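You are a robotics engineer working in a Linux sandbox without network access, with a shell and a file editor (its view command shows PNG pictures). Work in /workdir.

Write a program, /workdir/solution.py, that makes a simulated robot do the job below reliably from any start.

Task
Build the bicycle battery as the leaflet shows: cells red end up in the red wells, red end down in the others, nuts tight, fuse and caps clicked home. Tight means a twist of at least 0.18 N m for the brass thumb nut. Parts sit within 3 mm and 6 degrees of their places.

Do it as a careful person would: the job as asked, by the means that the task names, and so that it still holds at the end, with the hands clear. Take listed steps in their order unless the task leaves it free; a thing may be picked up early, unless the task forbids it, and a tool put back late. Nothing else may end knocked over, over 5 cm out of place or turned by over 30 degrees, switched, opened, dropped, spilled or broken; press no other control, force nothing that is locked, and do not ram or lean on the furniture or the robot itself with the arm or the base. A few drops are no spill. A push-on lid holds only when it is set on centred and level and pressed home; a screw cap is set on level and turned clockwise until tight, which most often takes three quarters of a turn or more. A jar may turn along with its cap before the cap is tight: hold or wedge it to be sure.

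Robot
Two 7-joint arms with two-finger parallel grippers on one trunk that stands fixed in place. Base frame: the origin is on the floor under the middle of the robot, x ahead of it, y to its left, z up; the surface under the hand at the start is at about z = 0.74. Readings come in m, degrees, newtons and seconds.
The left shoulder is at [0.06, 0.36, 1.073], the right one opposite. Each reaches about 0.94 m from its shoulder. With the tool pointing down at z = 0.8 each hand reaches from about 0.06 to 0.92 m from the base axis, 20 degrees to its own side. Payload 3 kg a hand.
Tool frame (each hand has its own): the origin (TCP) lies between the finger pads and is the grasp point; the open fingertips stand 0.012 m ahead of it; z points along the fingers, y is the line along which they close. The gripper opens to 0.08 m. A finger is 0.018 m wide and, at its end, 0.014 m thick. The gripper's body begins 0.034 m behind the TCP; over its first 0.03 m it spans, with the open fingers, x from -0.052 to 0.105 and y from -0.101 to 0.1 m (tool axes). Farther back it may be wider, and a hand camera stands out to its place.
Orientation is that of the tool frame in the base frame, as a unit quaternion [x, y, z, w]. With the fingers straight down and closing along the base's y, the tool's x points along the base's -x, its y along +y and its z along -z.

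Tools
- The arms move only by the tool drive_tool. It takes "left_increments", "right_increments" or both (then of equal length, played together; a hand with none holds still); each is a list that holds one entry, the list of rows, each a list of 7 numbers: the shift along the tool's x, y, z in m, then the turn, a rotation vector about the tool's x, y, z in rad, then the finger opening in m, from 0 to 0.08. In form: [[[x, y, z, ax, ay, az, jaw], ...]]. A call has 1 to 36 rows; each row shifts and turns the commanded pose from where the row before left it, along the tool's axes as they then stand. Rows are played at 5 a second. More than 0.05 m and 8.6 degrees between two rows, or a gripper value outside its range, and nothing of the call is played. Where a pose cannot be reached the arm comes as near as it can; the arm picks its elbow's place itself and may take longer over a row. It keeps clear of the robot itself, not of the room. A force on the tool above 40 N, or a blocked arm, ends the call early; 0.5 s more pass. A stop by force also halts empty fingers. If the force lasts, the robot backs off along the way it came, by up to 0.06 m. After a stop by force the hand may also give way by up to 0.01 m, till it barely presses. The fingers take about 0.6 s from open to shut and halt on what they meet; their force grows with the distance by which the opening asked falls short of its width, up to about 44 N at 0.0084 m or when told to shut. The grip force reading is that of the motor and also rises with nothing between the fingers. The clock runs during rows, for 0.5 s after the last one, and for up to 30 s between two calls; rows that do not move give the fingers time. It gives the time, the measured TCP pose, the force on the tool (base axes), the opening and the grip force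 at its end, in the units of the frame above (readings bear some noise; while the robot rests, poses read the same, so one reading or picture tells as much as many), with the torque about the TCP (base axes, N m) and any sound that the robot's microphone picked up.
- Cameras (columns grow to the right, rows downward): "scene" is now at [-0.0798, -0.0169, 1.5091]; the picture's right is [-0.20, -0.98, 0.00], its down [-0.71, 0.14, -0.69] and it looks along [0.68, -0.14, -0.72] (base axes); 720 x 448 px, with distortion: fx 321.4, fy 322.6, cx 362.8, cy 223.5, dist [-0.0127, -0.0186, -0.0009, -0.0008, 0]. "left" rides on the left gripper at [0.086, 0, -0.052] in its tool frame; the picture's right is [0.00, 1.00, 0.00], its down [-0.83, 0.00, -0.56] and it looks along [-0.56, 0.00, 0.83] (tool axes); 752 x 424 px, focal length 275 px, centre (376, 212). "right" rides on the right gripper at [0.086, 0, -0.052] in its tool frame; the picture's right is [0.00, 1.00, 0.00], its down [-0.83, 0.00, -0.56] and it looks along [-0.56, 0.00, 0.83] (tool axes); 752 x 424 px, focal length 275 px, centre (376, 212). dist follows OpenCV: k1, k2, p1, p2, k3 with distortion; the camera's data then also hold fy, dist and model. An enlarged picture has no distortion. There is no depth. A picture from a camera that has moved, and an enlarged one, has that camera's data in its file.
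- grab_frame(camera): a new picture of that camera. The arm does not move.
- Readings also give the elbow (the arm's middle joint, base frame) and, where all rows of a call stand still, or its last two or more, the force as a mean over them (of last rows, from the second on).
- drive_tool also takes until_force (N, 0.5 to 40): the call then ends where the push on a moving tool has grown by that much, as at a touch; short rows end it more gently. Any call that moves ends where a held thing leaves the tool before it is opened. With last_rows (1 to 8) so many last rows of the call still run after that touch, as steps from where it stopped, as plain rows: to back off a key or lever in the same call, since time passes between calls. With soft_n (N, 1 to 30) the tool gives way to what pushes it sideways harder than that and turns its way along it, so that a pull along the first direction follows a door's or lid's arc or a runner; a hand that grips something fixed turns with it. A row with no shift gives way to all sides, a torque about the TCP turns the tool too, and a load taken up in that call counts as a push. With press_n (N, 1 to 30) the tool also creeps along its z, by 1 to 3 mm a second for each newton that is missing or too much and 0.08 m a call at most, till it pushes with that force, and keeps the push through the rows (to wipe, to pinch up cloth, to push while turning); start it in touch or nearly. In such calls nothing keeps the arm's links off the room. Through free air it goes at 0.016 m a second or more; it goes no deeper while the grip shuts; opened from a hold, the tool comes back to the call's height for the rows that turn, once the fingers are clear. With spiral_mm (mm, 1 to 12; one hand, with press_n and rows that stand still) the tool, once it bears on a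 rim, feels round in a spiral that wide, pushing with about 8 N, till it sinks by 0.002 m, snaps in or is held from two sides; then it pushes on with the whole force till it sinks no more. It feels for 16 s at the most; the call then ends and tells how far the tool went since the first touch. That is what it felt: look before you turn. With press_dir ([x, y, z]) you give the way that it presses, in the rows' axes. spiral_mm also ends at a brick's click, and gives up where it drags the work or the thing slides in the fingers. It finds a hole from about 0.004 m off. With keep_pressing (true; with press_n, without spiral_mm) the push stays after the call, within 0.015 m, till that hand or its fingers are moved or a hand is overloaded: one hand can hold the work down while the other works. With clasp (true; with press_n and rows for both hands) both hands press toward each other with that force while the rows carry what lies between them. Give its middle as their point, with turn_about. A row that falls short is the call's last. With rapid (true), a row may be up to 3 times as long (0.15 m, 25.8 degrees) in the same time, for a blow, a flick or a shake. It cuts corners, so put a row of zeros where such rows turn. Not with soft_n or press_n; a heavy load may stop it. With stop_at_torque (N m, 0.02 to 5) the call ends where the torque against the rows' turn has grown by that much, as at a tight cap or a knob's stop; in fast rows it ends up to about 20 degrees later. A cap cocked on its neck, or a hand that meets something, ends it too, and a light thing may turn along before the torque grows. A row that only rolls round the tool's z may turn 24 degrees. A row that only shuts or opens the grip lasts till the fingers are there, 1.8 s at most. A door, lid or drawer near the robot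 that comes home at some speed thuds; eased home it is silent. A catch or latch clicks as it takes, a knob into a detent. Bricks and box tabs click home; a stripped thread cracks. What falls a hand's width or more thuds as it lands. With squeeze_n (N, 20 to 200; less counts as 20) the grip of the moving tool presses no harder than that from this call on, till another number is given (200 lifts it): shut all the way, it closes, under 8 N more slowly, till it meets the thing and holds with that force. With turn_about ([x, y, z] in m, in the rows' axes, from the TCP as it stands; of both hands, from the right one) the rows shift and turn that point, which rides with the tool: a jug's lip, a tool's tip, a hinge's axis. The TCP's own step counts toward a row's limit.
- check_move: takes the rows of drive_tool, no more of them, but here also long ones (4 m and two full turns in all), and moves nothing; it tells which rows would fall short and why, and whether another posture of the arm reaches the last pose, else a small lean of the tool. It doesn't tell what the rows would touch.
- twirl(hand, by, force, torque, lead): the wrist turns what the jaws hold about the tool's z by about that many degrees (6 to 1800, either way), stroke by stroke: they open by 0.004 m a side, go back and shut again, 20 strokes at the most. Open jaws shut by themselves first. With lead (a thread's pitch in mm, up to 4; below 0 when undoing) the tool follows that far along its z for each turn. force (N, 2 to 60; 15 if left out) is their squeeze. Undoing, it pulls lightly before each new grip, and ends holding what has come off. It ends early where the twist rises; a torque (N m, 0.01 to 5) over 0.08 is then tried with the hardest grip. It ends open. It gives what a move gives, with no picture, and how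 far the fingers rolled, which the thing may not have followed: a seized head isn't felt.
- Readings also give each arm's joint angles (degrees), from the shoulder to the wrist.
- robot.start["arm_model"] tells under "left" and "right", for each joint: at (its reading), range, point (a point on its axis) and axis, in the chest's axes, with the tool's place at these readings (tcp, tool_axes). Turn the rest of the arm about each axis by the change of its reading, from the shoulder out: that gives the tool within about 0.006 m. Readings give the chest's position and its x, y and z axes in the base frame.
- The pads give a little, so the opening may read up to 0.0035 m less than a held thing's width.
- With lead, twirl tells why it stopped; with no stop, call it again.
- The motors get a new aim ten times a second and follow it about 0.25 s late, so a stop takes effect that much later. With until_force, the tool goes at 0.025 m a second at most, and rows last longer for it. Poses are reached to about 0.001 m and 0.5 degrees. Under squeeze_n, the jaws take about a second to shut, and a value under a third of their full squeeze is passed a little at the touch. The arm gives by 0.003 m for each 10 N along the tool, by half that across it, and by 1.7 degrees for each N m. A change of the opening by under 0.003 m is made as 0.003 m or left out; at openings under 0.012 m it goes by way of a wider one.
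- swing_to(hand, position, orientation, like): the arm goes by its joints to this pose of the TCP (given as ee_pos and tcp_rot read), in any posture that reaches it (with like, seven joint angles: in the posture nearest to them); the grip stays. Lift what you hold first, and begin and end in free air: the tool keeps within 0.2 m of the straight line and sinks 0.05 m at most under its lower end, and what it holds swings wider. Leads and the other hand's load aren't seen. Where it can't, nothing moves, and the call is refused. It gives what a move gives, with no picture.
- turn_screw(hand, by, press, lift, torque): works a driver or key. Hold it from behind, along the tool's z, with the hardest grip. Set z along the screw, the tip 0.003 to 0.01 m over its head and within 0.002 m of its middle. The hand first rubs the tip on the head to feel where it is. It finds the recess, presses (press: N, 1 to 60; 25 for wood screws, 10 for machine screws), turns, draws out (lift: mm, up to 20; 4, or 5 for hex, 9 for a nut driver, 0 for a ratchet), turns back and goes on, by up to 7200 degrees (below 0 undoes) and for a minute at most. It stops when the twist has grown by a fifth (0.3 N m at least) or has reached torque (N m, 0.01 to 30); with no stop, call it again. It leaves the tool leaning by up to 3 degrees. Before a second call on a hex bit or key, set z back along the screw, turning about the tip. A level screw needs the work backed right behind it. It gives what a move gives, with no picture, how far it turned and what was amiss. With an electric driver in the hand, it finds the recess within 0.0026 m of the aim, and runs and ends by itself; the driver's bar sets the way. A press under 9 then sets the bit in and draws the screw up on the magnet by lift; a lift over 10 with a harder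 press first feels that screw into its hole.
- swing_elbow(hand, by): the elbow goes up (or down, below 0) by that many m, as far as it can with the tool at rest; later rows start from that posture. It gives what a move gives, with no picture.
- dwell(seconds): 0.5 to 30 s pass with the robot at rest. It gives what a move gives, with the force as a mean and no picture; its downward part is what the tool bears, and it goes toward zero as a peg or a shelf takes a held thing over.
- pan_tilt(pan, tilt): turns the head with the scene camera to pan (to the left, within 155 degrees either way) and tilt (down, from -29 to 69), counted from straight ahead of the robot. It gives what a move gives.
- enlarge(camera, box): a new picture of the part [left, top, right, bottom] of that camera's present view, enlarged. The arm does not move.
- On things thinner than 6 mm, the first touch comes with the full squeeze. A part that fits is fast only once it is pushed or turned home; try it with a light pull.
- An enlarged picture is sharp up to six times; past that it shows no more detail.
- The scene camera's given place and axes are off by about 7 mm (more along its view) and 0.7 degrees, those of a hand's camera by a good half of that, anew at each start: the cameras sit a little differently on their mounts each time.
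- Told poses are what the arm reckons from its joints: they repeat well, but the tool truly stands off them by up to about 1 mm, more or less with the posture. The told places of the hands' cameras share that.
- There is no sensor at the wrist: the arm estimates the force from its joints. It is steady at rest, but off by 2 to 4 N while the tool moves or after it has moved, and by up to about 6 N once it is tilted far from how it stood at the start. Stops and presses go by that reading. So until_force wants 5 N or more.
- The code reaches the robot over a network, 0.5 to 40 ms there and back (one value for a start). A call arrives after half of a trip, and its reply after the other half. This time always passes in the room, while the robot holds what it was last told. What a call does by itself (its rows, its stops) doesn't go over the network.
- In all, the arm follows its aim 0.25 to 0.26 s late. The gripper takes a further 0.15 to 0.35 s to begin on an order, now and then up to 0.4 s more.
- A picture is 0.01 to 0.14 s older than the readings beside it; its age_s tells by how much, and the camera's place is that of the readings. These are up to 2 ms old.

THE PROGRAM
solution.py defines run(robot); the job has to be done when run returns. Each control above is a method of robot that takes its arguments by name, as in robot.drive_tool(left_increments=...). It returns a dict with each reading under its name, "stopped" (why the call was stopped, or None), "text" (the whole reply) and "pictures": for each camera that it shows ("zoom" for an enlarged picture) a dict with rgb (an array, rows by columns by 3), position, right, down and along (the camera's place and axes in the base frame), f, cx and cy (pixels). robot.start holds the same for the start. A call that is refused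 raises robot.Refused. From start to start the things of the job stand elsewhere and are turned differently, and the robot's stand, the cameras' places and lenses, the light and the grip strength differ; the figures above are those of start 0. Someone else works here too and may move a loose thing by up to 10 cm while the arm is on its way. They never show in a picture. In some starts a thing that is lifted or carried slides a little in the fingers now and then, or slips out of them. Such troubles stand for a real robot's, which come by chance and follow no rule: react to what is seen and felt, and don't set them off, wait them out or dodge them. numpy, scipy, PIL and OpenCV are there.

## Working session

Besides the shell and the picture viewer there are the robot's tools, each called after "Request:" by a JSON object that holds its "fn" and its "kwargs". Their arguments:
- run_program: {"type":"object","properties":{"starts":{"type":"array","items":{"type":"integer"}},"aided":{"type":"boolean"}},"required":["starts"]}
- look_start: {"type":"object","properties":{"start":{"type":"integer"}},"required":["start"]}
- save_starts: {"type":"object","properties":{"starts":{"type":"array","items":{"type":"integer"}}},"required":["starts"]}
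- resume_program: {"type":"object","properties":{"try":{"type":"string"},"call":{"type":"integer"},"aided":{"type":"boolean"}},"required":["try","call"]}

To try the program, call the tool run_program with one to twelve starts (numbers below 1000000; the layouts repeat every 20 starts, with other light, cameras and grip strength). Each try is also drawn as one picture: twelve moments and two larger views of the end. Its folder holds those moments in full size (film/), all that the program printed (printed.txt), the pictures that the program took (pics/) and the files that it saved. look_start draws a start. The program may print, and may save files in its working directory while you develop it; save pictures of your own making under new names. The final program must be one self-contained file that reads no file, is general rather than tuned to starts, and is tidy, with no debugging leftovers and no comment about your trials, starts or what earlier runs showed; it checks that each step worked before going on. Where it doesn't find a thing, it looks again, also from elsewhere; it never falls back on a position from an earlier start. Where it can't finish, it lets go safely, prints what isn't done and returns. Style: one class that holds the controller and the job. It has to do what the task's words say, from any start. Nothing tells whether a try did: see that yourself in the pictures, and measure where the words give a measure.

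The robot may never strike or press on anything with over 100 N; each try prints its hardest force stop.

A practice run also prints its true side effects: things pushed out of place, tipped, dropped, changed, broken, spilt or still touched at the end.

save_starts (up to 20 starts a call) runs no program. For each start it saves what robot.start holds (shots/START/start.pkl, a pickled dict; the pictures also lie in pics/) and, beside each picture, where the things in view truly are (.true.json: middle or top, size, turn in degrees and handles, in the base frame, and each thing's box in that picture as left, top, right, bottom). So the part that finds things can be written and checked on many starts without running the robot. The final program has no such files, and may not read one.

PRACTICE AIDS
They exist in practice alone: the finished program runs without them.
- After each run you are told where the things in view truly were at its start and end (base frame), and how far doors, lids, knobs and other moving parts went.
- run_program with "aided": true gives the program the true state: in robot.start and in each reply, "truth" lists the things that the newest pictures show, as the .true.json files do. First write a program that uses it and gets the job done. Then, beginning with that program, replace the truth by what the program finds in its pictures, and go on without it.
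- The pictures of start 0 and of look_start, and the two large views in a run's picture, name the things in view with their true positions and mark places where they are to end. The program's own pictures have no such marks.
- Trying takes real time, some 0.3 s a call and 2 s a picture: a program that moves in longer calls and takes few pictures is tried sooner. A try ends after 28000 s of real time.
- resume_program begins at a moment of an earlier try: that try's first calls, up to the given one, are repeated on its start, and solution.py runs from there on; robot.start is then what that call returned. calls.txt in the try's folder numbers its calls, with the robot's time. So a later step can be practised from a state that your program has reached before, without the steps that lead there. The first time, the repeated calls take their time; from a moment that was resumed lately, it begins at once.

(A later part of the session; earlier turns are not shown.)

```bash
cd /workdir && cat src/c_parts.py src/d_arm.py
```

```text
# ------------------------------------------------------------------------------------- the hand

HANDS = {"left": 1, "right": -1}
ENDS = (-1, 1)


def fingers(jaw, margin=0.0):
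    """The two fingers in the tool frame."""
    return [box(width + 2 * margin, thick + 2 * margin, low, high + margin, y=side * (jaw + thick) / 2)
            for side in ENDS for width, thick, low, high in ((18, 14, -8, 12), (21, 26, -40, -8))]


def hand_points(jaw):
    """Points on the fingers, the gripper's body, its camera and the wrist, with a little room."""
    points = [(x, side * (jaw / 2 + y), z) for side in ENDS for x in (-8, 0, 8)
              for y, z in ((0, 13), (6, 13), (12, 13), (14, 6), (0, 0), (17, -4), (22, -12), (26, -24))]
    points += grid(range(-24, 25, 8), np.linspace(-100, 100, 26), [-30])
    points += grid(range(-52, -30, 7), range(-48, 49, 8), [-41])
    points += grid(range(56, 106, 7), range(-24, 25, 8), [-43]) + grid([110], range(-24, 25, 8), (-55, -70))
    points += grid((-32, 32), np.linspace(-100, 100, 26), [-50]) + grid((-24, 0, 24), (-104, 104), (-50, -80))
    points += ring(62, -75, 32) + ring(65, -130, 24) + ring(130, -200, 32)
    return np.array(points, float)


# ------------------------------------------------------------------------------------- the parts

TABLE, TRAY_TOP, WOOD_TOP = 740.0, 745.5, 757.0
PITCH, STUD_X, POST_X, THREAD = 25.0, 74.0, 21.0, 1.25
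WELLS = [(PITCH * (a - 2), PITCH * (b - 0.5), (a + b) % 2 == 0) for a in range(5) for b in range(2)]

SHAPE = {
    "leaflet": [box(431, 322, -2, 0, y=161)],
    "base": [box(176, 59, 0, 7.8), box(169.3, 52.7, 7.8, 30)]
            + [rod(3.95, 30, 120.8, e * STUD_X) for e in ENDS] + [rod(3.05, 122, 122, e * STUD_X) for e in ENDS]
            + [rod(11.8 if red else 11.45, 30, 30, x, y) for x, y, red in WELLS],
    "red cell": [rod(10.5, 0.8, 68.4), rod(8.45, -0.1, -0.1), rod(5.3, 69.3, 69.3)],
    "blue cell": [rod(10.5, 1.6, 69.2), rod(5.3, 0.7, 0.7), rod(8.45, 70, 70)],
    "spacer": [rod(8, 0, 36), rod(4.5, 0, 0), rod(4.5, 36, 36)],
    "holder": [box(169.3, 52.6, 0, 12)] + [rod(5.2, 12, 12, e * STUD_X) for e in ENDS]
              + [rod(11.7, 12, 12, x, y) for x, y, _ in WELLS],
    "board": [box(166, 48, 0, 8), box(24, 10, 8, 16), box(16, 3.3, 16, 16)]
             + [rod(4.5, 8, 8, e * STUD_X) for e in ENDS]
             + [box(10.3, 7.4, 8.2, 8.2, PITCH * k, e * 16.5) for k in range(-2, 3) for e in ENDS],
    "fuse": [box(18.9, 5.2, 6.6, 19)] + [box(5.4, 0.8, 0, 6.6, e * 4.6) for e in ENDS],
    "cover": [box(176, 59.6, 0, 107)] + [rod(4.4, 107, 107, e * STUD_X) for e in ENDS]
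             + [rod(r, low, high, e * POST_X) for e in ENDS
                for r, low, high in ((6.35, 107, 113), (5.6, 114, 114), (2.6, 114, 114))],
    "nut": [rod(12.1, 0.8, 11.3), rod(11.43, 12, 12), rod(4.24, 12, 12)],
    "cap": [rod(9.8, 0, 13.2), rod(9, 14, 14)],
}

# The leaflet's steps: each part with its seat in the base's frame. A "red cell" is one that is to
# stand red end up, a "blue cell" one that is to stand red end down.
STEPS = ([("red cell", at(x, y, 8)) for x, y, red in WELLS if red]
         + [("blue cell", at(x, y, 8)) for x, y, red in WELLS if not red]
         + [("spacer", at(e * STUD_X, 0, 30)) for e in ENDS]
         + [("holder", at(z=66)), ("board", at(z=78)), ("fuse", at(z=87.4)), ("cover", at(z=8))]
         + [("nut", at(e * STUD_X, 0, 115)) for e in ENDS]
         + [("cap", at(e * POST_X, 0, 115)) for e in ENDS])
SITS_ON = {"fuse": "board", "cap": "cover"}

# How a part is handled. height: the grasp point over its underside; play: the room around it in
# the open jaws; slack: how much higher it may be taken; entry: how far over its seat it first
# meets the battery; drop: how far over its seat it may be let go; lean: how far the tool may lean
# at the seat; aside: how far it is held to the side so that the camera sees the battery; push: the
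# force in N with which it is set on.
Handling = namedtuple("Handling", "height play squeeze slack entry drop lean aside push")
HANDLING = {
    "red cell": Handling(69, 10, 30, 1, 22, 16.5, 25, 0, 7),
    "blue cell": Handling(69, 10, 30, 1, 22, 16.5, 25, 0, 7),
    "spacer": Handling(39, 12, 30, 1, 92, 55, 50, 0, 7),
    "holder": Handling(13.5, 10, 30, 5, 56, 8, 30, 115, 7),
    "board": Handling(21, 10, 30, 3, 44, 4, 25, 115, 7),
    "fuse": Handling(20, 12, 40, 4, 6.6, 5, 50, 0, 18),
    "cover": Handling(101, 18, 40, 1, 82, 1, 25, 170, 7),
    "nut": Handling(13.5, 12, 40, 1, 7, 6, 4, 0, 6),
    "cap": Handling(14, 12, 30, 1, 7, 1, 25, 0, 24),
}


# By how much a part may be tipped when it is left on the table. A flat one then drops onto a face.
TIPPED = {"red cell": [90], "blue cell": [90], "spacer": [90], "fuse": [90], "nut": [25], "cap": [25, 112]}


def symmetries(kind):
    """The turns about its own z that leave a part as it is."""
    return [at(yaw=yaw) for yaw in range(0, 360, 15 if SHAPE[kind][0].round else 180)]


Grip = namedtuple("Grip", "tool width cost")


def grips(kind):
    """The ways to hold a part: the tool's pose in the part's frame, the jaws' width, a cost."""
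    body, height = SHAPE[kind][0], HANDLING[kind].height
    middle, result = (body.low + body.high) / 2, []
    if body.round or kind == "fuse":
        for lean in (0, 20, -20, 45, -45, 90, -90, 135, -135):
            z = middle + (height - middle) * max(0, math.cos(math.radians(lean)))
            result.append(Grip(at(z=z) @ downward(90, lean), 2 * body.half_x, 1 + min(abs(lean), 30) / 5))
    if body.round:
        for end in ENDS:
            result.append(Grip(at(z=middle) @ pose(turn=(90 * end, 0, 0)), body.high - body.low + 1.5, 12))
    elif kind == "fuse":
        for turn, lean, face in product((0, 22, -22, 68, -68, 90), (70, 90, 110), ENDS):
            tool = at(z=10) @ pose(turn=(0, turn, 0)) @ downward(90, face * lean)
            result.append(Grip(tool, 19 if turn in (0, 90) else 24, 8 if turn == 0 else 10 if turn == 90 else 14))
        result += grips_across(body, height, [0], [0])
    elif kind == "cover":
        result += grips_across(body, height, (0, 45, -45), [0])
    elif kind == "holder":
        result += grips_across(body, height, (0, 25, -25, 50, -50, 70, -70), (0, 11, -11, 22, -22))
    else:
        result += grips_across(SHAPE[kind][1], height, [0], [0])
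        result += [Grip(at(z=1.5, yaw=90) @ tool, 24, cost + 3) for tool, _, cost in result]
        result += grips_across(body, 13, (0, 35, -35, 68, -68), (0, 11, -11), cost=10)
    return result


def grips_across(block, height, shifts, rolls, cost=0):
    """Grips across a block's width: shifted along it, leaning, and rolled about its length."""
    result = []
    for shift, lean, roll in product(shifts, (0, 12, -12, 24, -24, 36, -36, 48, -48), rolls):
        deeper = block.half_y * abs(math.sin(math.radians(roll))) - 8 * abs(math.sin(math.radians(lean)))
        tool = at(shift, 0, height - deeper) @ pose(turn=(roll, 0, 0)) @ downward(0, lean)
        result.append(Grip(tool, 2 * block.half_y, cost + abs(shift) / 12 + abs(lean) / 5 + abs(roll) / 1.5))
    return result


# --------------------------------------------------------------------------- how the things look

# Ranges of hue, saturation and brightness, with the table's green brought to TABLE_COLOUR.
TABLE_COLOUR = np.array([89, 112, 88])
COLOURS = {
    "table": (72, 175, 0.08, 0.48, 0.15, 0.8),
    "green": (110, 160, 0.42, 1, 0.12, 9),
    "dark": (-60, 300, 0, 1, 0, 0.28),
    "red": (-25, 14, 0.38, 1, 0.2, 9),
    "orange": (14, 42, 0.55, 1, 0.55, 9),
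    "wood": (17, 40, 0.3, 0.7, 0.3, 9),
    "brass": (20, 85, 0.12, 1, 0.3, 9),
    "yellow": (42, 78, 0.2, 1, 0.5, 9),
    "blue": (175, 225, 0.22, 1, 0.15, 9),
    "white": (-60, 300, 0, 0.24, 0.62, 9),
    "grey": (-60, 300, 0, 0.22, 0.31, 0.85),
}

# A way in which a thing may be found: its pose over a point of the table, the turns to try, how
# uncertain that pose is, the spots at which it shows colours (after "no": doesn't show them), and
# how much a match counts.
Look = namedtuple("Look", "kind rest yaws spread spots weight", defaults=[1.0])
LEVEL, RACKED, ASKEW = (6, 6, 1, 0.1, 0.1, 6), (6, 6, 3, 0.1, 0.1, 6), (8, 8, 10, 12, 12, 4)
SLOTTED = (6, 6, 2, 3, 2, 10)
HALF_TURN, FULL_TURN = range(0, 180, 4), range(0, 360, 15)


def tipped(kind, by=90):
    """A part that is tipped over by this angle, on the origin."""
    frame = pose(turn=(by, 0, 0))
    points = corners(frame, SHAPE[kind][:1])
    return at(*-points.mean(0)[:2], -points[:, 2].min()) @ frame


def red_end(z):
    return {"red": ring(8, z), "white grey dark": ring(2, z, 4), "no red": ring(16, z)}


def blue_end(z):
    return {"blue": ring(9.7, z), "white grey": ring(5, z) + ring(1, z, 4), "no white": ring(14, z)}


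def cell_side(red, blue):
    return {"red": grid((-5, 5), [0], [red]), "blue": grid((-5, 5), [0], blue),
            "no red blue": grid((-17, 17), [0], (8, 35, 62))}


LEAFLET = Look("leaflet", pose(turn=(57, 0, 0)), range(-130, -49, 2), (12, 12, 1, 1, 1, 2), {
    "white grey": grid(range(-200, 201, 50), (6, 45), [0]) + grid((-210, 210), (25, 65), [0]),
    "table dark": grid(range(-200, 201, 50), [-14], [0]) + grid((-226, 226), (10, 40, 70), [0]),
    "no table": grid(range(-175, 176, 50), (10, 30), [0])})

# What is found by one list of looks is taken out of the pictures before the next is tried.
LOOKS = [[
    Look("cover", at(), HALF_TURN, LEVEL, {
        "dark grey": border(82, 24, 107) + grid((-45, 0, 45), [0], [107]),
        "no table": border(82, 24, 107),
        "grey white red": [(x + e * POST_X, y, z) for e in ENDS for x, y, z in ring(4, 114, 4)],
        "dark": [(x + e * POST_X, y, z) for e in ENDS for x, y, z in ring(12, 107, 4)]}),
    Look("holder", at(z=12), HALF_TURN, ASKEW, {
        "orange wood": grid((-80, -68, 68, 80), (-18, -9, 9, 18), [12])
                       + grid((-37.5, -12.5, 12.5, 37.5), (-22, 0, 22), [12]),
        "no orange": border(91, 33, 12),
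        "no wood": [(x, y, 12) for x, y, _ in WELLS]}),
    Look("board", at(z=12), HALF_TURN, ASKEW, {
        "green": grid((-78, -63, 63, 78), (-18, -9, 9, 18), [8]) + grid((-37, -12, 12, 37), (-17, 17), [8]),
        "no green": border(90, 31, 8) + grid((-8, 0, 8), [0], [16])}),
], [
    Look("red cell", at(z=4), [0], RACKED, red_end(69.3)),
    Look("blue cell", at(z=4), [0], RACKED, blue_end(70)),
], [
    Look("red cell", tipped("red cell"), FULL_TURN, LEVEL, cell_side(63, (8, 28, 48))),
    Look("blue cell", tipped("blue cell"), FULL_TURN, LEVEL, cell_side(7, (22, 42, 62))),
    Look("red cell", tipped("red cell", 180), [0], LEVEL, blue_end(0)),
    Look("blue cell", tipped("blue cell", 180), [0], LEVEL, red_end(0.7)),
], [
    Look("spacer", at(), [0], LEVEL, {
        "white": ring(6.3, 36), "no white": ring(1, 36, 4), "no white wood": ring(12, 36)}),
    Look("spacer", at(), [0], LEVEL, {"white": ring(6.3, 36), "no white": ring(1, 36, 4) + ring(12, 36, 4)}, 0.75),
    Look("spacer", tipped("spacer"), FULL_TURN[:12], LEVEL, {
        "white": grid((-4, 4), [0], (4, 13, 23, 32)),
        "no white": grid((-14, 14), [0], (6, 30)) + grid([0], [0], (-8, 44))}, 0.85),
    Look("nut", at(), [0], LEVEL, {
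        "brass white": ring(8, 12), "dark table": ring(1, 12, 4), "table dark": ring(19, 12)}),
    Look("nut", at(), [0], LEVEL, {
        "yellow white": ring(8, 12), "no yellow white": ring(1, 12, 4) + ring(17, 12, 4)}, 0.75),
    Look("nut", tipped("nut"), FULL_TURN[:12], LEVEL, {
        "brass": grid((-7, 0, 7), [8], (3, 9)),
        "no brass": grid((-17, 17), [0], [6]) + grid((-6, 6), [0], (-7, 19))}, 0.7),
    Look("cap", at(), [0], LEVEL, {"red": ring(7, 14) + ring(2, 14, 4), "no red blue": ring(15, 14)}),
    Look("cap", tipped("cap"), FULL_TURN, LEVEL, {
        "red": grid((-7, 0, 7), [0], (3, 11)),
        "no red": grid((-14, 14), [0], [7]) + grid([0], [0], (-5, 19))}, 0.8),
    Look("fuse", tipped("fuse"), FULL_TURN, LEVEL, {
        "yellow": grid((-6, 0, 6), [2.6], (9.5, 16)), "white grey": grid((-4.6, 4.6), [0], [3.5]),
        "no yellow wood": grid((-15, 15), [2.6], [13]) + grid((-5, 5), [2.6], (0, 24))}),
    Look("fuse", tipped("fuse"), FULL_TURN, LEVEL, {
        "yellow": grid((-6, 0, 6), [2.6], (9.5, 16)),
        "no yellow": grid((-15, 15), [2.6], [13]) + grid((-5, 5), [2.6], (2, 24))}, 0.75),
    *[Look("fuse", at(z=8.4), yaws, SLOTTED, {
        "yellow white": grid((-5, 0, 5), [0], [19]), "brass white": grid((-19, 0, 19), (-16, 16), [6.6]),
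        "no brass": border(32, 29, 6.6)}) for yaws in (range(0, 90, 10), range(90, 180, 10))],
]]


def battery_look(built, last):
    """How the battery looks with these steps built; last is its pose when it was last seen."""
    tops = [(x, y, 78 if any(norm(seat[:2, 3] - (x, y)) < 1 for _, seat in built) else 30, red)
            for x, y, red in WELLS]
    spots = {"grey white blue" if built else "grey white": border(80, 24, 30) + grid((-68, 68), (-15, 15), [30]),
             "red": [(x, y + e * 7, z) for x, y, z, red in tops if red for e in ENDS],
             "no red": [(x, y, z) for x, y, z, red in tops if not red]}
    for (kind, seat), look in product(built, LOOKS[0]):
        if kind == look.kind:
            spots = {colours: carry(seat, places) for colours, places in look.spots.items()}
    yaws = range(0, 360, 4) if last is None else yaw_of(last) + np.arange(-88, 89, 4)
    return Look("base", at(), yaws, LEVEL, spots)


# -------------------------------------------------------------------------------------- the arms


class Arm:
    """The kinematics of one arm, from the robot's own model of it."""

    def __init__(self, model, chest):
        self.rest = np.array(model["at"], float)
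        self.limits = np.array(model["range"], float)
        self.points = carry(chest, 1000 * np.array(model["point"]))
        self.axes = np.array(model["axis"]) @ chest[:3, :3].T
        self.axes /= np.linalg.norm(self.axes, axis=1, keepdims=True)
        self.tool = pose(1000 * np.array(model["tcp"]))
        self.tool[:3, :3] = Rotation.from_matrix(np.array(model["tool_axes"]).T).as_matrix()
        self.tool = chest @ self.tool
        self.shoulder = self.points[0]
        self.senses = np.sign(self.axes[[0, 6], 2])

    def forward(self, joints):
        """For rows of joint angles: the tool's poses and the joints' points and axes."""
        turn, shift = np.tile(np.eye(3), (len(joints), 1, 1)), np.zeros((len(joints), 3))
        points, axes = [], []
        for point, axis, angle in zip(self.points, self.axes, (joints - self.rest).T):
            points.append(turn @ point + shift)
            axes.append(turn @ axis)
            turn = turn @ Rotation.from_rotvec(angle[:, None] * axis, degrees=True).as_matrix()
            shift = points[-1] - turn @ point
        tools = np.tile(np.eye(4), (len(joints), 1, 1))
        tools[:, :3, :3], tools[:, :3, 3] = turn, shift
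        return tools @ self.tool, np.stack(points, 1), np.stack(axes, 1)

    def bearing(self, tcp):
        return math.degrees(math.atan2(tcp[1, 3] - self.shoulder[1], tcp[0, 3] - self.shoulder[0]))

    def heading(self, tcp):
        """The tool's yaw, counted the way that the wrist can turn to it."""
        middle = self.bearing(tcp) + self.senses[1] * self.limits[6].mean()
        return middle + wrap(yaw_of(tcp) - middle)

    def rolls(self, joints):
        """By how many degrees the wrist can still roll anticlockwise (below 0) and clockwise."""
        return np.sort(self.senses[1] * (joints[6] - self.limits[6]))

    def solve(self, goals):
        """Easy postures for the goals, and by how many degrees each keeps off the joints' limits."""
        goals = np.array(goals)
        joints = np.array([[self.senses[0] * self.bearing(g), 25, 0, 105, 0, 45,
                            self.senses[1] * (self.heading(g) - self.bearing(g))] for g in goals])
        low, high = self.limits[:, 0].copy(), self.limits[:, 1]
        low[3] = 28
        for ease in [0.3] * 24 + [0] * 6:
            tools, points, axes = self.forward(joints)
            turn = Rotation.from_matrix(goals[:, :3, :3] @ tools[:, :3, :3].transpose(0, 2, 1)).as_rotvec()
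            miss = np.c_[(goals - tools)[:, :3, 3] / 300, turn]
            slope = np.concatenate([np.cross(axes, tools[:, None, :3, 3] - points) / 300, axes], 2)
            wish = np.maximum(low + 35 - joints, 0) - np.maximum(joints - high + 35, 0)
            wish = ease * np.radians(2 * wish - joints * (0, 0, 1, 0, 0.5, 0, 0))
            pull = np.linalg.solve(slope.transpose(0, 2, 1) @ slope + 0.003 * np.eye(6),
                                   (miss - np.einsum("nj,njk->nk", wish, slope))[..., None])
            step = np.degrees(wish + (slope @ pull)[..., 0])
            joints += step / np.maximum(np.abs(step).max(1, keepdims=True) / 20, 1)
            joints = np.clip(joints, low, high)
        room = np.minimum(joints - low, high - joints).min(1)
        return joints, np.where(np.linalg.norm(miss, axis=1) < 0.004, room, -1.0)

    def drawn_in(self, tcp):
        """The same attitude of the tool, at a distance from the shoulder at which the arm moves freely."""
        out = tcp[:2, 3] - self.shoulder[:2]
        return at(*(out * (560 / norm(out) - 1))) @ tcp

    def path(self, start, goal, step, turn=8.4):
        """Poses from start to goal, a row apart."""
        first, last = self.heading(start), self.heading(goal)
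        leaning = at(yaw=-first) @ start
        lean = twist(inv(leaning) @ at(yaw=-last) @ goal)[3:]
        shift = goal[:3, 3] - start[:3, 3]
        count = max(1, math.ceil(max(norm(shift) / step, (abs(last - first) + norm(lean)) / turn)))
        poses = []
        for share in np.arange(1, count + 1) / count:
            poses.append(at(yaw=first + share * (last - first)) @ leaning @ pose(turn=share * lean))
            poses[-1][:3, 3] = start[:3, 3] + share * shift
        return poses
```

```bash
cd /workdir && cat src/a_geometry.py src/b_view.py
```

```text
"""Builds the bicycle battery as the leaflet shows it.

Lengths are in mm and angles in degrees. A pose is a 4 x 4 matrix. A part's frame lies in the
middle of its underside, with z up and x along its length.
"""
import math
from collections import Counter, namedtuple
from contextlib import suppress
from itertools import islice, product

import cv2
import numpy as np
from scipy.linalg import block_diag
from scipy.spatial.transform import Rotation

# ---------------------------------------------------------------------------------------- poses


def pose(shift=(0, 0, 0), turn=(0, 0, 0)):
    """The pose with this shift and this rotation vector."""
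    result = np.eye(4)
    result[:3, :3] = cv2.Rodrigues(np.radians(np.array(turn, float)))[0]
    result[:3, 3] = shift
    return result


def at(x=0.0, y=0.0, z=0.0, yaw=0.0):
    return pose((x, y, z), (0, 0, yaw))


def downward(yaw=0.0, lean=0.0):
    """The tool pointing down; a positive lean raises the camera's side."""
    return at(yaw=yaw) @ pose(turn=(0, 180 + lean, 0))


def inv(frame):
    return np.linalg.inv(frame)


def carry(frame, points):
    return np.asarray(points, float) @ frame[:3, :3].T + frame[:3, 3]


def twist(frame):
    """Shift and rotation vector of a pose, as six numbers."""
    return np.r_[frame[:3, 3], Rotation.from_matrix(frame[:3, :3]).as_rotvec(degrees=True)]


def yaw_of(frame):
    return math.degrees(math.atan2(-frame[0, 1], frame[1, 1]))


def tilt_of(frame):
    return math.degrees(math.acos(np.clip(frame[2, 2], -1, 1)))


def slant_of(tool):
    """How far a tool leans from pointing straight down."""
    return 180 - tilt_of(tool)


def raised(frame, by):
    return at(z=by) @ frame


def wrap(angle, period=360.0):
    return (angle + period / 2) % period - period / 2


def norm(vector):
    return float(np.linalg.norm(vector))


# --------------------------------------------------------------------------------------- shapes

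Prism = namedtuple("Prism", "round x y half_x half_y low high")


def box(length, width, low, high, x=0.0, y=0.0):
    """An upright block; with no height, a rectangle drawn on a face."""
    return Prism(False, x, y, length / 2, width / 2, low, high)


def rod(radius, low, high, x=0.0, y=0.0):
    """An upright cylinder; with no height, a circle drawn on a face."""
    return Prism(True, x, y, radius, radius, low, high)


def ring(radius, z, count=8):
    angles = np.linspace(0, 2 * math.pi, count, endpoint=False)
    return [(radius * math.cos(a), radius * math.sin(a), z) for a in angles]


def grid(xs, ys, zs):
    return list(product(xs, ys, zs))


def border(x, y, z):
    """Points along the sides of a rectangle with these half sizes."""
    return grid(np.linspace(-x, x, 7)[1:-1], (-y, y), [z]) + grid((-x, x), np.linspace(-y, y, 5)[1:-1], [z])


def placed(shape, frame):
    """A shape that stands upright and unturned at this place."""
    x, y, z = frame[:3, 3]
    return [p._replace(x=p.x + x, y=p.y + y, low=p.low + z, high=p.high + z) for p in shape]


def outline(shape, eye, gap):
    """Points on the edges of a shape, about a gap apart, each with the edge's direction."""
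    edges = []

    def line(a, b):
        a, b = np.array(a, float), np.array(b, float)
        count = max(2, round(norm(b - a) / gap))
        share = (np.arange(count)[:, None] + 0.5) / count
        edges.append(np.c_[a + share * (b - a), np.tile((b - a) / norm(b - a), (count, 1))])

    for p in shape:
        if p.round:
            angle = np.linspace(0, 2 * math.pi, max(12, round(7 * p.half_x / gap)), endpoint=False)
            cos, sin, zero = np.cos(angle), np.sin(angle), 0 * angle
            for z in {p.low, p.high}:
                edges.append(np.c_[p.x + p.half_x * cos, p.y + p.half_x * sin, z + zero, -sin, cos, zero])
            away = math.hypot(eye[0] - p.x, eye[1] - p.y)
            facing = math.atan2(eye[1] - p.y, eye[0] - p.x)
            sides = [facing + s * math.acos(p.half_x / away) for s in (-1, 1) if away > p.half_x]
            corners = [(p.x + p.half_x * math.cos(a), p.y + p.half_x * math.sin(a)) for a in sides]
        else:
            corners = [(p.x + a * p.half_x, p.y + b * p.half_y) for a, b in ((1, 1), (-1, 1), (-1, -1), (1, -1))]
            for z in {p.low, p.high}:
                for i in range(4):
                    line((*corners[i - 1], z), (*corners[i], z))
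        if p.high > p.low:
            for corner in corners:
                line((*corner, p.low), (*corner, p.high))
    edges = np.vstack(edges)
    return edges[:, :3], edges[:, 3:]


def corners(frame, shape):
    """The corners of the blocks that enclose a shape's prisms."""
    return carry(frame, [(p.x + a * p.half_x, p.y + b * p.half_y, z)
                         for p in shape for a in (-1, 1) for b in (-1, 1) for z in (p.low, p.high)])


def cut(frame, shape, starts, ends, skin=0.0):
    """For straight lines, the share of the way at which each last leaves a shape; 0 if it misses."""
    starts = carry(inv(frame), starts)
    ray = carry(inv(frame), ends) - starts + 1e-9
    result = np.zeros(len(starts))
    for p in shape:
        if p.high - p.low <= 2 * skin:
            continue
        start = starts - (p.x, p.y, (p.low + p.high) / 2)
        half = np.array([p.half_x, p.half_y, (p.high - p.low) / 2]) - skin
        a, b = (-half - start) / ray, (half - start) / ray
        enter, leave = np.maximum(np.minimum(a, b).max(1), 0), np.minimum(np.maximum(a, b).min(1), 1)
        if p.round:
            square = (ray[:, :2] ** 2).sum(1)
            middle = -(start[:, :2] * ray[:, :2]).sum(1) / square
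            reach = middle ** 2 - ((start[:, :2] ** 2).sum(1) - half[0] ** 2) / square
            reach = np.sqrt(np.maximum(reach, 0))
            enter, leave = np.maximum(enter, middle - reach), np.minimum(leave, middle + reach)
        result = np.maximum(result, np.where(enter < leave, leave, 0))
    return result


# ------------------------------------------------------------------------------------- pictures


def camera_pose(picture):
    frame = pose(1000 * np.array(picture["position"], float))
    frame[:3, :3] = Rotation.from_matrix(np.array([picture["right"], picture["down"], picture["along"]]).T).as_matrix()
    return frame


class View:
    """A picture of a hand's camera, with the hand's state. mount is the camera's pose in the tool frame."""

    def __init__(self, picture, hand, tcp, jaw, mount):
        self.rgb = np.asarray(picture["rgb"], np.float32)
        self.f = picture["f"]
        self.centre = np.array([picture["cx"], picture["cy"]]) - 0.5
        self.hand, self.tcp, self.jaw, self.mount = hand, tcp, jaw, mount

    @property
    def camera(self):
        return self.tcp @ self.mount

    def project(self, points):
        local = carry(inv(self.camera), points)
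        return self.f * local[..., :2] / np.maximum(local[..., 2:], 1.0) + self.centre

    def inside(self, pixels, border=4):
        return ((pixels > border) & (pixels < np.array(self.rgb.shape[1::-1]) - 1 - border)).all(-1)

    def sees(self, points, bodies):
        """Which points lie in the picture, hidden neither by the fingers nor by the bodies."""
        free = self.inside(self.project(points))
        for frame, shape in [(self.tcp, fingers(self.jaw, 1.5)), *bodies]:
            free[free] = cut(frame, shape, points[free], self.camera[:3, 3], 0.25) == 0
        return free

    def colour(self, points):
        """The hue, saturation and brightness that the picture shows at these points."""
        rgb = np.median(sample(self.rgb, self.project(points)[None]), 1, keepdims=True)
        return cv2.cvtColor(rgb / 255, cv2.COLOR_RGB2HSV)[0, 0]

    def edges(self, frame, shape, bodies):
        """A shape's visible edge points (its own frame), their pixels and normals in the picture."""
        eye = carry(inv(frame), self.camera[:3, 3])
        points, along = outline(shape, eye, max(1.0, 9 * norm(eye) / self.f))
        free = self.sees(carry(frame, points), [(frame, shape), *bodies])
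        points, along = points[free], along[free]
        pixels = self.project(carry(frame, points))
        along = self.project(carry(frame, points + 0.1 * along)) - pixels
        along /= np.linalg.norm(along, axis=1, keepdims=True) + 1e-9
        return points, pixels, np.c_[along[:, 1], -along[:, 0]]

    def step_near(self, pixels, normals, reach):
        """For each pixel, how far along its normal the nearest strong change of colour lies."""
        steps = np.arange(-reach - 2, reach + 2.01, 0.5)
        along = np.c_[-normals[:, 1], normals[:, 0]]
        grid = (pixels[:, None, None] + steps[None, :, None, None] * normals[:, None, None]
                + np.arange(-2, 3)[None, None, :, None] * along[:, None, None])
        colours = sample(np.sqrt(self.rgb + 8), grid.reshape(len(pixels), -1, 2))
        colours = colours.reshape(len(pixels), len(steps), 5, 3).mean(2)
        change = np.linalg.norm(colours[:, 4:] - colours[:, :-4], axis=2)
        steps = steps[2:-2]
        peak = (change[:, 1:-1] >= change[:, :-2]) & (change[:, 1:-1] > change[:, 2:])
        merit = peak * np.sqrt(change[:, 1:-1]) * np.exp(-0.5 * (steps[1:-1] / reach) ** 2)
        best, rows = merit.argmax(1) + 1, np.arange(len(pixels))
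        before, top, after = (change[rows, best + i] for i in (-1, 0, 1))
        offset = steps[best] + 0.25 * (before - after) / np.minimum(before - 2 * top + after, -1e-6)
        found = peak[rows, best - 1] & (top > 0.55)
        return np.where(found, offset, 0), found


def sample(image, pixels):
    pixels = pixels.astype(np.float32)
    return cv2.remap(image, pixels[..., 0], pixels[..., 1], cv2.INTER_LINEAR, borderMode=cv2.BORDER_REPLICATE)


Fit = namedtuple("Fit", "pose support count")


def best_of(fits):
    return max(fits, key=lambda one: one.support)


def fit(views, shape, guess, spread, reach, bodies=(), axes=np.eye(4), mount_spread=None):
    """Lays a shape's edges on those in the views.

    spread: how far the pose may be from the guess (along the x, y, z of axes, and about them).
    reach: how far edges are looked for at first. With mount_spread, the camera's mount is fitted too.
    Gives the pose, the share of the visible edge points that were met, and their number.
    """
    frame, mount = guess, views[0].mount
    turn = axes[:3, :3].T @ guess[:3, :3]
    weight = block_diag(turn, turn, np.eye(6)) / np.r_[spread, mount_spread or [1e-6] * 6][:, None]
    weight = weight.T @ weight
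    support, count = 0.0, 0
    for share in (1, 0.7, 0.45, 0.25, 0.1, 0, 0):
        slopes, offsets, scales, count = [], [], [], 0
        for view in views:
            points, pixels, normals = view.edges(frame, shape, bodies)
            if len(points) == 0:
                continue
            to_camera = inv(view.camera) @ frame
            local = carry(to_camera, points)
            span = max(3.0, round(max(share * reach, 0.6) * view.f / np.median(local[:, 2])))
            offset, found = view.step_near(pixels, normals, span)
            seen = np.c_[normals, -(normals * local[:, :2]).sum(1) / local[:, 2]] * view.f / local[:, 2:]
            own = seen @ to_camera[:3, :3]
            slope = np.c_[own, np.radians(np.cross(points, own)), -seen, -np.radians(np.cross(local, seen))]
            slopes.append(slope[found])
            offsets.append(offset[found])
            scales.append(np.full(found.sum(), span / 4))
            count += len(points)
        if count < 8:
            return Fit(frame, 0.0, count)
        slope, offset, scale = np.vstack(slopes), np.concatenate(offsets), np.concatenate(scales)
        gone = np.r_[twist(inv(guess) @ frame), twist(inv(mount) @ views[0].mount)]
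        step = np.zeros(12)
        for _ in range(5):
            trust = 0.25 / (scale ** 2 + (offset - slope @ step) ** 2)
            step = np.linalg.solve(slope.T @ (trust[:, None] * slope) + weight,
                                   slope.T @ (trust * offset) - weight @ gone)
        support = float((np.abs(offset - slope @ step) < 2 * scale).sum() / count)
        frame = frame @ pose(step[:3], step[3:6])
        if mount_spread:
            for view in views:
                view.mount = view.mount @ pose(step[6:9], step[9:])
    return Fit(frame, support, count)
```

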